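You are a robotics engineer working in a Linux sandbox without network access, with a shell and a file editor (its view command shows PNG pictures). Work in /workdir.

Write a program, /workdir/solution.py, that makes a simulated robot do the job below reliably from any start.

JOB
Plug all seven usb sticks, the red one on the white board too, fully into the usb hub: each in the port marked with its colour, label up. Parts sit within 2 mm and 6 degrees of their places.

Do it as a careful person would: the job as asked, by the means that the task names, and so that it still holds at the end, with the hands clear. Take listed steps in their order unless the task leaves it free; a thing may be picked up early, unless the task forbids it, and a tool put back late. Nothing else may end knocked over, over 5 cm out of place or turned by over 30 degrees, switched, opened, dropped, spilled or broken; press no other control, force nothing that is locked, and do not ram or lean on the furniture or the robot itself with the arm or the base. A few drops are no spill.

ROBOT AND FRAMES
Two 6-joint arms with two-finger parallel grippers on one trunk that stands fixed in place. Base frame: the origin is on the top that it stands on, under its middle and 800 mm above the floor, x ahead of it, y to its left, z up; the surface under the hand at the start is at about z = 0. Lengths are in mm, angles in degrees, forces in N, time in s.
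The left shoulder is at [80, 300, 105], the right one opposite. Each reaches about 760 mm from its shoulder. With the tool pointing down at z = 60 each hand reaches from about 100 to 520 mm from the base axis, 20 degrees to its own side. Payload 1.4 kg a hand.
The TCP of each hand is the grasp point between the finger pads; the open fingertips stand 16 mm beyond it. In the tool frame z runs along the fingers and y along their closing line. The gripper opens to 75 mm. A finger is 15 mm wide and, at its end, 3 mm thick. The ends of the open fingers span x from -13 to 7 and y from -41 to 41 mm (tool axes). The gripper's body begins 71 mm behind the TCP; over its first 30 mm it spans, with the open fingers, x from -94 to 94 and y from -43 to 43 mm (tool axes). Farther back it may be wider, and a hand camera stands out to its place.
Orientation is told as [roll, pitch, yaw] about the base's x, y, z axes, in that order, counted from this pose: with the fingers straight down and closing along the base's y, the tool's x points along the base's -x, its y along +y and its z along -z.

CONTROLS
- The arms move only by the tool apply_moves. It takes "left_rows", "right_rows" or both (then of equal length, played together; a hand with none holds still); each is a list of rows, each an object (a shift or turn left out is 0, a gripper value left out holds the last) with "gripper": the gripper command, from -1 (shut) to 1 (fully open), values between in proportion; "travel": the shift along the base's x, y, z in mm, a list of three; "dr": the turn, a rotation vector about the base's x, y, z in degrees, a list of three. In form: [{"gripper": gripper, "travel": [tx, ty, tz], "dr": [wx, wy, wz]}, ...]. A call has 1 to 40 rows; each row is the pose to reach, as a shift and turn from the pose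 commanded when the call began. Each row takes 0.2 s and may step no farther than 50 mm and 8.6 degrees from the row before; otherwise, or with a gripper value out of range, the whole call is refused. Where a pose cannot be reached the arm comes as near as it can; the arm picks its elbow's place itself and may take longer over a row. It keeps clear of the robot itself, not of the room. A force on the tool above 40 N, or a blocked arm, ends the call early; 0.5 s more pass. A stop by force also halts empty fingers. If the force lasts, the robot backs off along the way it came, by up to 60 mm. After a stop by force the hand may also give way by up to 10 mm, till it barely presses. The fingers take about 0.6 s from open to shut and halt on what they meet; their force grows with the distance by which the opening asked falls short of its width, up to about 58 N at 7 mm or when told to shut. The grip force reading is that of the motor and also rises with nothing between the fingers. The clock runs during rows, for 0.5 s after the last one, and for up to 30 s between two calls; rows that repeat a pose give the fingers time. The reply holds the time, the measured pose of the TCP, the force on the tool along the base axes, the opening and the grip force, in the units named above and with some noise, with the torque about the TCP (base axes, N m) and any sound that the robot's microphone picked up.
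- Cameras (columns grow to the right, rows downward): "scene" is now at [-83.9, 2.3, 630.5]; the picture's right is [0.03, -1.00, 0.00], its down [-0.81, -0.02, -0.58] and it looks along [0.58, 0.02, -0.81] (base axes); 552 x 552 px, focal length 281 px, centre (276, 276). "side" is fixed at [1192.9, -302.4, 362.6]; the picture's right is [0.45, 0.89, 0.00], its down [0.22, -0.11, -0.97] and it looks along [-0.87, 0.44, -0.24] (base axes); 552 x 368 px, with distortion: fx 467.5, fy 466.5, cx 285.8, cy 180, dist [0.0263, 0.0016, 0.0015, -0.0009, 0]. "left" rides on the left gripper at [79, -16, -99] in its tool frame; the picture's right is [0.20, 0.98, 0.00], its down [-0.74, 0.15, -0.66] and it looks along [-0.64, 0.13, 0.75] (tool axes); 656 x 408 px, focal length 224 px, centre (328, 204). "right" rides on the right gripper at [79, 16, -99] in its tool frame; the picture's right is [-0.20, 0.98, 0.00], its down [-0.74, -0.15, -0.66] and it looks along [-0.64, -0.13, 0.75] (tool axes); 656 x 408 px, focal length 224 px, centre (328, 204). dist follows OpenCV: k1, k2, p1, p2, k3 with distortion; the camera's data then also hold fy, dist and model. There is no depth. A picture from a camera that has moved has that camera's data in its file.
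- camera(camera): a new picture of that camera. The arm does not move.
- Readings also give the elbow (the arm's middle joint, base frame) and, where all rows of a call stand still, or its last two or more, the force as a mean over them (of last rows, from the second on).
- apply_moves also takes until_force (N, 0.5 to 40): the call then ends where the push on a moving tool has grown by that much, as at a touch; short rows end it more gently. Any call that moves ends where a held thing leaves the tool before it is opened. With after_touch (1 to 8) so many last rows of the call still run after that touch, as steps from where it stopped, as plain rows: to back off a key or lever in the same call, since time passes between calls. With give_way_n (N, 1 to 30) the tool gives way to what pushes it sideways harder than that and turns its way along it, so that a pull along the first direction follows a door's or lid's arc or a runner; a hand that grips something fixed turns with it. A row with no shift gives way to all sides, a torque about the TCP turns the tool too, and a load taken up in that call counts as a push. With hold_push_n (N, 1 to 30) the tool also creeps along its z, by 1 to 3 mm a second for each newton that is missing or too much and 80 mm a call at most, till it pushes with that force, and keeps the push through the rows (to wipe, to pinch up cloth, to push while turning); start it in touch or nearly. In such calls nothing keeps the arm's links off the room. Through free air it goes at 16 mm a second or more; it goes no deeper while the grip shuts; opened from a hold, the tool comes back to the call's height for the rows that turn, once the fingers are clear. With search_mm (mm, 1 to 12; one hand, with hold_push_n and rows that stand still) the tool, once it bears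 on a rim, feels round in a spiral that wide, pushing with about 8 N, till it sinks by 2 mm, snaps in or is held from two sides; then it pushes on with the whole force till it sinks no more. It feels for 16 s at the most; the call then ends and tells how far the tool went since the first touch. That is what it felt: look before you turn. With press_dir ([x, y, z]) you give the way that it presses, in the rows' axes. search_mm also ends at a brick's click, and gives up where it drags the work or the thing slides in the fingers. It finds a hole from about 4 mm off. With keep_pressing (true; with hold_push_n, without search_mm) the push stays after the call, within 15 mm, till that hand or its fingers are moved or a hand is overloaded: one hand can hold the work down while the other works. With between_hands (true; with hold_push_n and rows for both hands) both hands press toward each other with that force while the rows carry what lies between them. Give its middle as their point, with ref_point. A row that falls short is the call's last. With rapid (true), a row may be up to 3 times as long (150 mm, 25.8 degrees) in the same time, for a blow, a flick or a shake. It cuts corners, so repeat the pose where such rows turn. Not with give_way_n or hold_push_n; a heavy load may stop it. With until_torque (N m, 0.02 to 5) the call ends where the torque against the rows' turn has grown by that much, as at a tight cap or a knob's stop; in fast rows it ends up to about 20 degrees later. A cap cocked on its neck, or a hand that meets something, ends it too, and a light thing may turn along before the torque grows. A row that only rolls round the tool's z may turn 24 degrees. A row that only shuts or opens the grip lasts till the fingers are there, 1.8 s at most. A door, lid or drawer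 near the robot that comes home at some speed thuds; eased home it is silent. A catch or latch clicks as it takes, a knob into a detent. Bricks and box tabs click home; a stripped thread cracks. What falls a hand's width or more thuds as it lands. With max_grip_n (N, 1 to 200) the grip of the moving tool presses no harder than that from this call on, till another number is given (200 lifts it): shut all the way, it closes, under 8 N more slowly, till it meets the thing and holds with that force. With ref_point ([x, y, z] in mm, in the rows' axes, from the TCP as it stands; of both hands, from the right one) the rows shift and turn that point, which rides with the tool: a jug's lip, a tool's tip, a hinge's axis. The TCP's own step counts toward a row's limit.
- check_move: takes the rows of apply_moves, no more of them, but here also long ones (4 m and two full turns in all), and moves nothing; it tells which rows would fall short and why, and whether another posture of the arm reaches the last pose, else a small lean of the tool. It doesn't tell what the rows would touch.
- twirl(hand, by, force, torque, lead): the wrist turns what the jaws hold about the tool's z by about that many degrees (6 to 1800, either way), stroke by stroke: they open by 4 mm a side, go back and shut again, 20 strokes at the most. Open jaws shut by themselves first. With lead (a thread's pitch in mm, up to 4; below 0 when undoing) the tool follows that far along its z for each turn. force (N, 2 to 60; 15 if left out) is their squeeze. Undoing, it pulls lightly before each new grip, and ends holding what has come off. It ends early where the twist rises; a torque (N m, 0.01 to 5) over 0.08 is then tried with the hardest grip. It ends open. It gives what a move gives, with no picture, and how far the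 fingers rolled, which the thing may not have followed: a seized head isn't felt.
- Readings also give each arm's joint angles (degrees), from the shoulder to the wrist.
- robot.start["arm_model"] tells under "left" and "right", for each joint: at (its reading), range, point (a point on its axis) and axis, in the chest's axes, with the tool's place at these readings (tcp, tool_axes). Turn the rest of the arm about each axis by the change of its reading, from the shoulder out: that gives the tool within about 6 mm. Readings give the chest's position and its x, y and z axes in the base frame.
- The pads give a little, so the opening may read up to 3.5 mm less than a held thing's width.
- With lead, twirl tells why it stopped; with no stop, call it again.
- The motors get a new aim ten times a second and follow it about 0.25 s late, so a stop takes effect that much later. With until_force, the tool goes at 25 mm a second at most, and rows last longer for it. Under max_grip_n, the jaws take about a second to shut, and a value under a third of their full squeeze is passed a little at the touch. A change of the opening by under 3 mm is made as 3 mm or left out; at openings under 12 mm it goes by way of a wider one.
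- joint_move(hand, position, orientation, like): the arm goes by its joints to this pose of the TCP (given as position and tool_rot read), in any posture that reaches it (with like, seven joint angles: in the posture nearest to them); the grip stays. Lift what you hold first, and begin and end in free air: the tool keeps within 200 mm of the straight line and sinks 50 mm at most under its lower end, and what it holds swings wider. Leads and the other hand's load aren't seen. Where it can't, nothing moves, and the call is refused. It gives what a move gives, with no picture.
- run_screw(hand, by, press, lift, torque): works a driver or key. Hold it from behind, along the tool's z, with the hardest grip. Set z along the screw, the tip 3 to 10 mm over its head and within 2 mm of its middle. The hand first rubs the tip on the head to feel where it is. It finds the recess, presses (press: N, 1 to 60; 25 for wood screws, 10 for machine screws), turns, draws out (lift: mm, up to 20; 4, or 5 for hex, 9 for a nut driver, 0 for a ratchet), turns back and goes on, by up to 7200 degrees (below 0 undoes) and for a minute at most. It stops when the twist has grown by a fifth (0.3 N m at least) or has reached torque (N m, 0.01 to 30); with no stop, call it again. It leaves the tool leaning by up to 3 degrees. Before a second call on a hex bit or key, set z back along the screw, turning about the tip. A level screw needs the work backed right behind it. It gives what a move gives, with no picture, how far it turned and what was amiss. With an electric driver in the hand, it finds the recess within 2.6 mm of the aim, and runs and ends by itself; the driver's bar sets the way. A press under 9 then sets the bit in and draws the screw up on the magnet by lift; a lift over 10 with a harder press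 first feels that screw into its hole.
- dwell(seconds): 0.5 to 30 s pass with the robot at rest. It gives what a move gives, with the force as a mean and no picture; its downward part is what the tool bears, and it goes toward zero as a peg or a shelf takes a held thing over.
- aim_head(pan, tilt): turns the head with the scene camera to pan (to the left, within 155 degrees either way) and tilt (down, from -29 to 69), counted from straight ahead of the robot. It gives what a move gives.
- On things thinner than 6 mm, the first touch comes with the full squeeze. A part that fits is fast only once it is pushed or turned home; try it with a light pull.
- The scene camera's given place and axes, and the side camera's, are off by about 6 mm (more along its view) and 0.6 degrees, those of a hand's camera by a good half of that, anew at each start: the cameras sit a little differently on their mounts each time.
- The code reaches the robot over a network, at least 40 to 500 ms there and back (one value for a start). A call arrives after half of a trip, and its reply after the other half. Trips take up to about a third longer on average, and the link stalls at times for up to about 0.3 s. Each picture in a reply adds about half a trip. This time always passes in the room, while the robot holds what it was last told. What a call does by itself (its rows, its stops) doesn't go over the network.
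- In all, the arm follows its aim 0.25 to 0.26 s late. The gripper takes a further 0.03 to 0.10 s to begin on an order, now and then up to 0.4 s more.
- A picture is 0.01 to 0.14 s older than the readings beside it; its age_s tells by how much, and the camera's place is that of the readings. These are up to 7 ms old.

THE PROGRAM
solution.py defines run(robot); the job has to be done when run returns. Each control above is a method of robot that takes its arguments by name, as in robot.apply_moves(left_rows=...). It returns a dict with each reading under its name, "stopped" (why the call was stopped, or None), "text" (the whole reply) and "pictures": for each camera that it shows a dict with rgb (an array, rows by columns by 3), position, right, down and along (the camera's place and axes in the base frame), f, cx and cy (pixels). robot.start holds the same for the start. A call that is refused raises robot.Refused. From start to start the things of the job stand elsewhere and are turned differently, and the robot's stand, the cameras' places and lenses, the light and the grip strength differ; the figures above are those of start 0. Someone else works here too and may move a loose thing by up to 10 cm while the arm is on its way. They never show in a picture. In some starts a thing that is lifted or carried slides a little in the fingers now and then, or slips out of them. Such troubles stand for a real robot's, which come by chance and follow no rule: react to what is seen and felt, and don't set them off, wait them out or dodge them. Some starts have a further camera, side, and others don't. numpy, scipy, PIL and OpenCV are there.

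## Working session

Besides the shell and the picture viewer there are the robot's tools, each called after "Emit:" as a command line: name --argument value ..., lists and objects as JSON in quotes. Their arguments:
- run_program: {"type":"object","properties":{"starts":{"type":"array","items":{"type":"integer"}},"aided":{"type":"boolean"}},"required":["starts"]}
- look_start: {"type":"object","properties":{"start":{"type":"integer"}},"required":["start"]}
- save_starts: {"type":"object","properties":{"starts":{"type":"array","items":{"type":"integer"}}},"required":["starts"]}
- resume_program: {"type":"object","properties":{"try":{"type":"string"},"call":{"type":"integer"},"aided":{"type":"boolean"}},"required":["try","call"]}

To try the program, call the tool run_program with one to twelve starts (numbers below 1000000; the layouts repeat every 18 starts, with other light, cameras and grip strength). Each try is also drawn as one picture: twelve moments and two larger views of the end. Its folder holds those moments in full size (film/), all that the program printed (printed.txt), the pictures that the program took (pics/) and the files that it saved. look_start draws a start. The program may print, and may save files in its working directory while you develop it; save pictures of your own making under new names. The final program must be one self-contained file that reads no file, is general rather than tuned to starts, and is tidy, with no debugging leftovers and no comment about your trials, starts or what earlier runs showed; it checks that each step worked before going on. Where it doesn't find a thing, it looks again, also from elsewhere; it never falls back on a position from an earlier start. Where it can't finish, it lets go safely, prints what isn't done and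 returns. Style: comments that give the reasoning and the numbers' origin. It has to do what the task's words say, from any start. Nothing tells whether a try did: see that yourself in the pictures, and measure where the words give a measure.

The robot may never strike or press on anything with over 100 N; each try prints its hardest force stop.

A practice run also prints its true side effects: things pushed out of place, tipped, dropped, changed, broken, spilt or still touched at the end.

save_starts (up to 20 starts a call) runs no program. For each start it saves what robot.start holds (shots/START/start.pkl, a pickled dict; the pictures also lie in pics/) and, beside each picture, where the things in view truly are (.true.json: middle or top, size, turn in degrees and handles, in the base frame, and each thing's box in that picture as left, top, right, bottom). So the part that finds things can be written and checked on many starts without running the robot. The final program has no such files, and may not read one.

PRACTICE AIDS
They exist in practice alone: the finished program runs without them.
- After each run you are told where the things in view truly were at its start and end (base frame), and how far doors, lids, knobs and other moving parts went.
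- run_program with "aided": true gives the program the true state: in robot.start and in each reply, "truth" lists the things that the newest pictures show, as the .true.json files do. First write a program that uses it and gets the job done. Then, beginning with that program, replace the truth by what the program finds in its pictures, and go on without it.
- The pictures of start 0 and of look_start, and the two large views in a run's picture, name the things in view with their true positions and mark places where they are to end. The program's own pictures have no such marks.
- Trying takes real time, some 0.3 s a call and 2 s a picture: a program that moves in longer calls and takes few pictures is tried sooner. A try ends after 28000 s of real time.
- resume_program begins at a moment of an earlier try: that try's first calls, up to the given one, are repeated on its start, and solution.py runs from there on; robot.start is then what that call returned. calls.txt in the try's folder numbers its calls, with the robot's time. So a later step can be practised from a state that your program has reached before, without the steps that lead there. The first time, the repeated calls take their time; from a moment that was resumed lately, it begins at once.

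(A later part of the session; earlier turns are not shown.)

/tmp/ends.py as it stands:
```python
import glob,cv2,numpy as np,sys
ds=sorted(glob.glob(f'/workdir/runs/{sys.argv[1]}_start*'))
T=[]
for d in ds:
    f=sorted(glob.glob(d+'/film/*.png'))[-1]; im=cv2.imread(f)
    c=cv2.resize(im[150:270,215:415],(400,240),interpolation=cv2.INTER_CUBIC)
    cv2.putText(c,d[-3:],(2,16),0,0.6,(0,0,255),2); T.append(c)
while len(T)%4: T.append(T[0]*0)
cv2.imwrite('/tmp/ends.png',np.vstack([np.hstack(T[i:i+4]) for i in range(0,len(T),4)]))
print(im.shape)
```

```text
truly, at the end (base frame, mm): usb stick middle [194.0, 178.0, 4.0], turned -80.0 degrees; usb stick middle [193.0, 272.0, 23.0], turned 180.0 degrees; usb stick middle [193.0, 226.0, 23.0], turned 180.0 degrees; usb stick middle [193.0, 180.0, 23.0], turned -180.0 degrees; usb stick middle [193.0, 134.0, 23.0], turned -180.0 degrees; usb stick middle [193.0, 88.0, 23.0], turned 180.0 degrees; usb stick middle [193.0, 42.0, 23.0], turned 180.0 degrees; bench scale middle [375.0, -350.0, 9.0], turned -90.0 degrees; bench scale tare button middle [289.0, -405.0, 19.0], slid to -0.0 (shut 0.0, open 2.0); copier check key middle [540.0, -400.0, 46.0], slid to -0.0 (shut 0.0, open 2.0); red test lead middle [345.0, 544.0, 3.0]; copier erase key middle [540.0, -440.0, 46.0], slid to -0.0 (shut 0.0, open 2.0); copier copy key middle [540.0, -360.0, 46.0], slid to -0.0 (shut 0.0, open 2.0); steel parts dish middle [340.0, -540.0, 21.0], turned -90.0 degrees; copier power key middle [540.0, -316.0, 46.0], slid to -0.0 (shut 0.0, open 2.0); camera target plate middle [498.0, 316.0, 14.0], turned -93.0 degrees
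truly, parts that move: copier power key slides from 0 (shut) to 2 (open) mm: -0 at the start, -0 to -0 on the way, -0 at the end; copier copy key slides from 0 (shut) to 2 (open) mm: -0 at the start, -0 to -0 on the way, -0 at the end; bench scale tare button slides from 0 (shut) to 2 (open) mm: -0 at the start, -0 to -0 on the way, -0 at the end; copier check key slides from 0 (shut) to 2 (open) mm: -0 at the start, -0 to -0 on the way, -0 at the end; copier erase key slides from 0 (shut) to 2 (open) mm: -0 at the start, -0 to -0 on the way, -0 at the end; pendant reverse key slides from 0 (shut) to 2 (open) mm: -0 at the start, -0 to -0 on the way, -0 at the end; pendant minus key slides from 0 (shut) to 2 (open) mm: -0 at the start, -0 to -0 on the way, -0 at the end; pendant run key slides from 0 (shut) to 2 (open) mm: -0 at the start, -0 to -0 on the way, -0 at the end
The red stick needs another go: stopped in row 10 (left hand): the held thing left the tool; the commanded pose is now the measured one
The red stick needs another go: it is not to be seen under the hand
The red stick needs another go: it is not to be seen under the hand
The red stick needs another go: it is not to be seen under the hand
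The red stick needs another go: it is not to be seen under the hand
The red stick needs another go: it is not to be seen under the hand
The red stick needs another go: it is not to be seen under the hand
The red stick needs another go: it is not to be seen under the hand
The red stick needs another go: it is not to be seen under the hand
The red stick needs another go: it is not to be seen under the hand
The red stick needs another go: it is not to be seen under the hand
The red stick needs another go: it is not to be seen under the hand
The red stick needs another go: it is not to be seen under the hand
The red stick needs another go: it is not to be seen under the hand
The red stick needs another go: it is not to be seen under the hand
The red stick needs another go: it is not to be seen under the hand
The red stick needs another go: it is not to be seen under the hand
The red stick needs another go: it is not to be seen under the hand
The red stick needs another go: it is not to be seen under the hand
The red stick needs another go: it is not where it seemed to be
The red stick needs another go: it is not where it seemed to be
The red stick needs another go: it is not where it seemed to be
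The red stick needs another go: it is not where it seemed to be
Not plugged in: red

start 646: the program ran to its end; ended at 1026 s after 619 calls; force stops 0; side effects: none; picture: runs/043_start646/film.png
truly, at the start (base frame, mm): usb stick middle [623.0, 301.0, 17.0], turned -80.0 degrees; usb stick middle [246.0, -249.0, 4.0], turned 45.0 degrees; usb stick middle [371.0, -104.0, 4.0], turned 92.0 degrees; usb stick middle [364.0, 183.0, 4.0], turned -92.0 degrees; usb stick middle [334.0, -197.0, 4.0], turned 44.0 degrees; usb stick middle [162.0, -304.0, 4.0], turned -71.0 degrees; usb stick middle [400.0, -290.0, 4.0], turned 97.0 degrees; crimp pin middle [354.0, 244.0, 3.0], turned -59.0 degrees; camera target plate middle [491.0, 200.0, 14.0], turned -82.0 degrees; bench scale middle [375.0, -450.0, 9.0], turned -90.0 degrees; red test lead middle [345.0, 444.0, 3.0]; white plastic board middle [606.0, 355.0, 6.0], turned -81.0 degrees; bench scale tare button middle [289.0, -505.0, 19.0], slid to -0.0 (shut 0.0, open 2.0); copier check key middle [540.0, -500.0, 46.0], slid to -0.0 (shut 0.0, open 2.0); dowel pin middle [366.0, 41.0, 29.0], turned -90.0 degrees; stick copier middle [580.0, -480.0, 23.0], turned -90.0 degrees
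truly, at the end (base frame, mm): usb stick middle [193.0, 218.0, 23.0], turned -180.0 degrees; usb stick middle [193.0, 172.0, 23.0], turned 180.0 degrees; usb stick middle [193.0, 126.0, 23.0], turned 180.0 degrees; usb stick middle [193.0, 80.0, 23.0], turned -180.0 degrees; usb stick middle [193.0, 34.0, 23.0], turned -180.0 degrees; usb stick middle [193.0, -12.0, 23.0], turned 180.0 degrees; usb stick middle [193.0, -58.0, 23.0], turned 180.0 degrees; bench scale middle [375.0, -450.0, 9.0], turned -90.0 degrees; red test lead middle [345.0, 444.0, 3.0]; bench scale tare button middle [289.0, -505.0, 19.0], slid to -0.0 (shut 0.0, open 2.0); copier power key middle [540.0, -416.0, 46.0], slid to -0.0 (shut 0.0, open 2.0); copier copy key middle [540.0, -460.0, 46.0], slid to -0.0 (shut 0.0, open 2.0); crimp pin middle [354.0, 244.0, 3.0], turned -59.0 degrees; copier check key middle [540.0, -500.0, 46.0], slid to -0.0 (shut 0.0, open 2.0); copier erase key middle [540.0, -540.0, 46.0], slid to -0.0 (shut 0.0, open 2.0); stick copier middle [580.0, -480.0, 23.0], turned -90.0 degrees
truly, parts that move: bench scale tare button slides from 0 (shut) to 2 (open) mm: -0 at the start, -0 to -0 on the way, -0 at the end; copier check key slides from 0 (shut) to 2 (open) mm: -0 at the start, -0 to -0 on the way, -0 at the end; copier power key slides from 0 (shut) to 2 (open) mm: -0 at the start, -0 to -0 on the way, -0 at the end; copier copy key slides from 0 (shut) to 2 (open) mm: -0 at the start, -0 to -0 on the way, -0 at the end; copier erase key slides from 0 (shut) to 2 (open) mm: -0 at the start, -0 to -0 on the way, -0 at the end; pendant reverse key slides from 0 (shut) to 2 (open) mm: -0 at the start, -0 to -0 on the way, -0 at the end; pendant minus key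 slides from 0 (shut) to 2 (open) mm: -0 at the start, -0 to -0 on the way, -0 at the end; pendant stop key slides from 0 (shut) to 2 (open) mm: -0 at the start, -0 to -0 on the way, -0 at the end
The yellow stick needs another go: the hand does not get to its place
All seven sticks are plugged in.
```

```bash
cd /workdir; python3 /tmp/ends.py 043; d=runs/043_start644; grep -n camera $d/calls.txt | wc -l; ls $d/pics/*.png | sed 's/.*\///' | tr '\n' ' '
```

```text
(400, 640, 3)
169
000_left.png 000_right.png 000_scene.png 000_side.png 001_scene.png 006_left.png 012_left.png 017_left.png 022_left.png 027_left.png 033_left.png 039_left.png 048_right.png 054_right.png 059_right.png 064_right.png 069_right.png 074_right.png 080_right.png 085_scene.png 089_left.png 095_left.png 1002_right.png 100_left.png 1016_right.png 1025_right.png 1028_right.png 1034_right.png 1044_left.png 1050_scene.png 1054_left.png 1059_left.png 1063_left.png 1068_left.png 106_left.png 1072_left.png 1079_right.png 1084_right.png 1088_right.png 1093_right.png 1097_right.png 1101_scene.png 1105_left.png 110_left.png 1110_left.png 1114_left.png 1119_left.png 1123_left.png 1130_right.png 1135_right.png 1139_right.png 1144_right.png 1148_right.png 1184_left.png 1188_scene.png 118_right.png 1192_left.png 1197_left.png 1201_left.png 1206_left.png 1210_left.png 1217_right.png 1222_right.png 1226_right.png 1231_right.png 1235_right.png 1244_left.png 124_right.png 1250_left.png 128_right.png 134_right.png 139_right.png 177_left.png 185_left.png 205_left.png 216_left.png 219_left.png 235_left.png 248_left.png 253_left.png 275_right.png 281_right.png 300_left.png 303_left.png 306_left.png 318_left.png 332_left.png 335_left.png 338_left.png 348_left.png 355_left.png 358_left.png 361_left.png 371_left.png 384_left.png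 387_left.png 392_left.png 402_left.png 409_left.png 414_left.png 417_left.png 430_left.png 436_left.png 439_left.png 442_left.png 452_left.png 458_left.png 461_left.png 473_right.png 480_right.png 488_right.png 496_right.png 508_left.png 511_left.png 514_left.png 524_left.png 530_left.png 533_left.png 546_right.png 551_right.png 564_left.png 569_left.png 572_left.png 581_left.png 592_right.png 597_right.png 610_left.png 613_left.png 625_right.png 628_right.png 655_left.png 658_left.png 676_left.png 686_left.png 689_left.png 700_left.png 707_left.png 710_left.png 716_left.png 731_right.png 736_right.png 752_right.png 764_left.png 772_left.png 783_left.png 790_left.png 793_left.png 799_left.png 807_left.png 811_left.png 826_left.png 833_left.png 836_left.png 842_left.png 852_left.png 857_left.png 874_left.png 884_left.png 887_left.png 899_left.png 906_left.png 909_left.png 915_left.png 922_left.png 925_left.png 942_left.png 953_left.png 958_left.png 969_left.png 976_left.png 979_left.png 985_left.png 997_right.png 
```

View /tmp/ends.png

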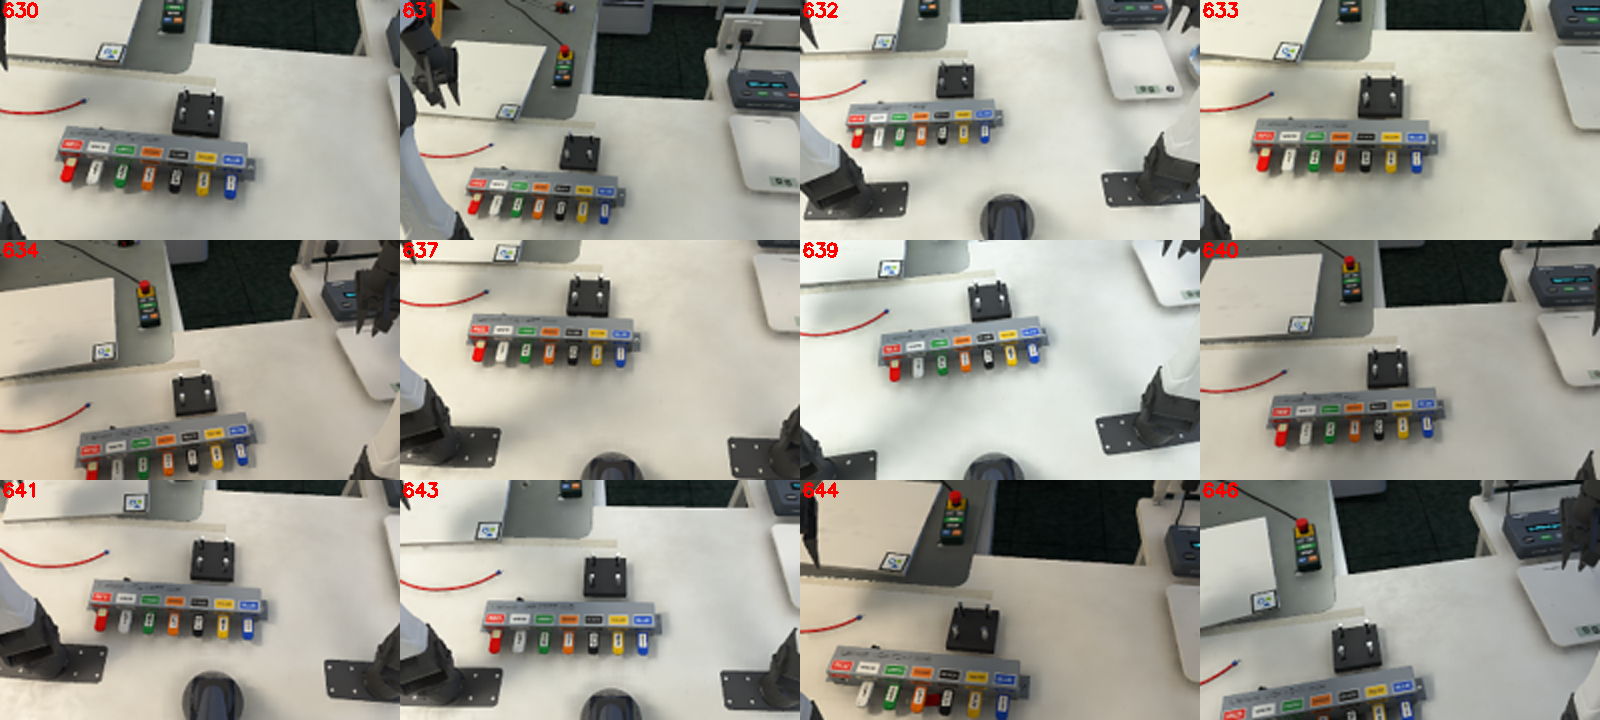

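View /workdir/runs/043_start644/film.png

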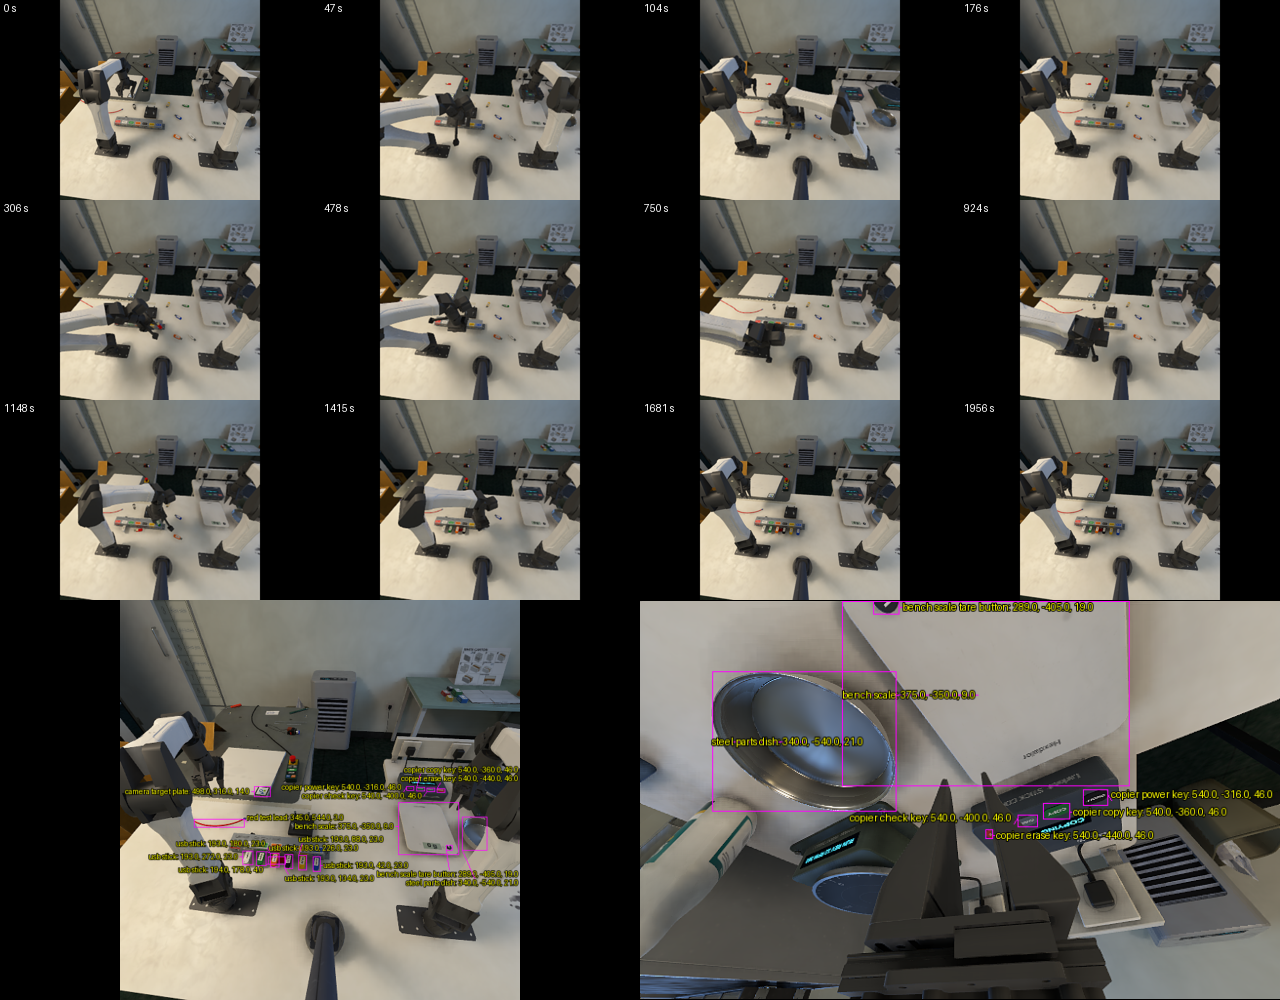

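```bash
cd /workdir; cmp solution.py runs/043_start646/solution.py && echo same; python3 -c "
import cv2,glob,numpy as np
T=[cv2.resize(cv2.imread(sorted(glob.glob(f'runs/043_start{n}/film/*.png'))[-1])[200:320,215:415],(600,360),interpolation=cv2.INTER_CUBIC) for n in (634,646)]
cv2.imwrite('/tmp/e646.png',np.hstack(T))"
```

```text
same
```

View /tmp/e646.png

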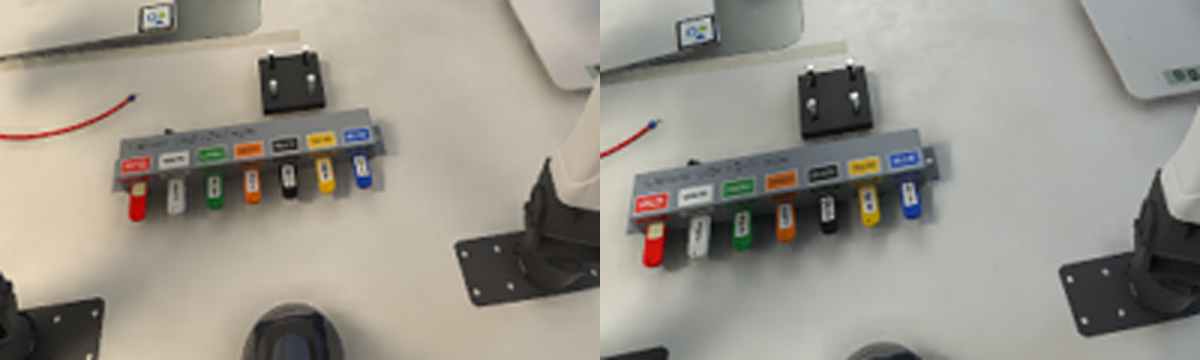

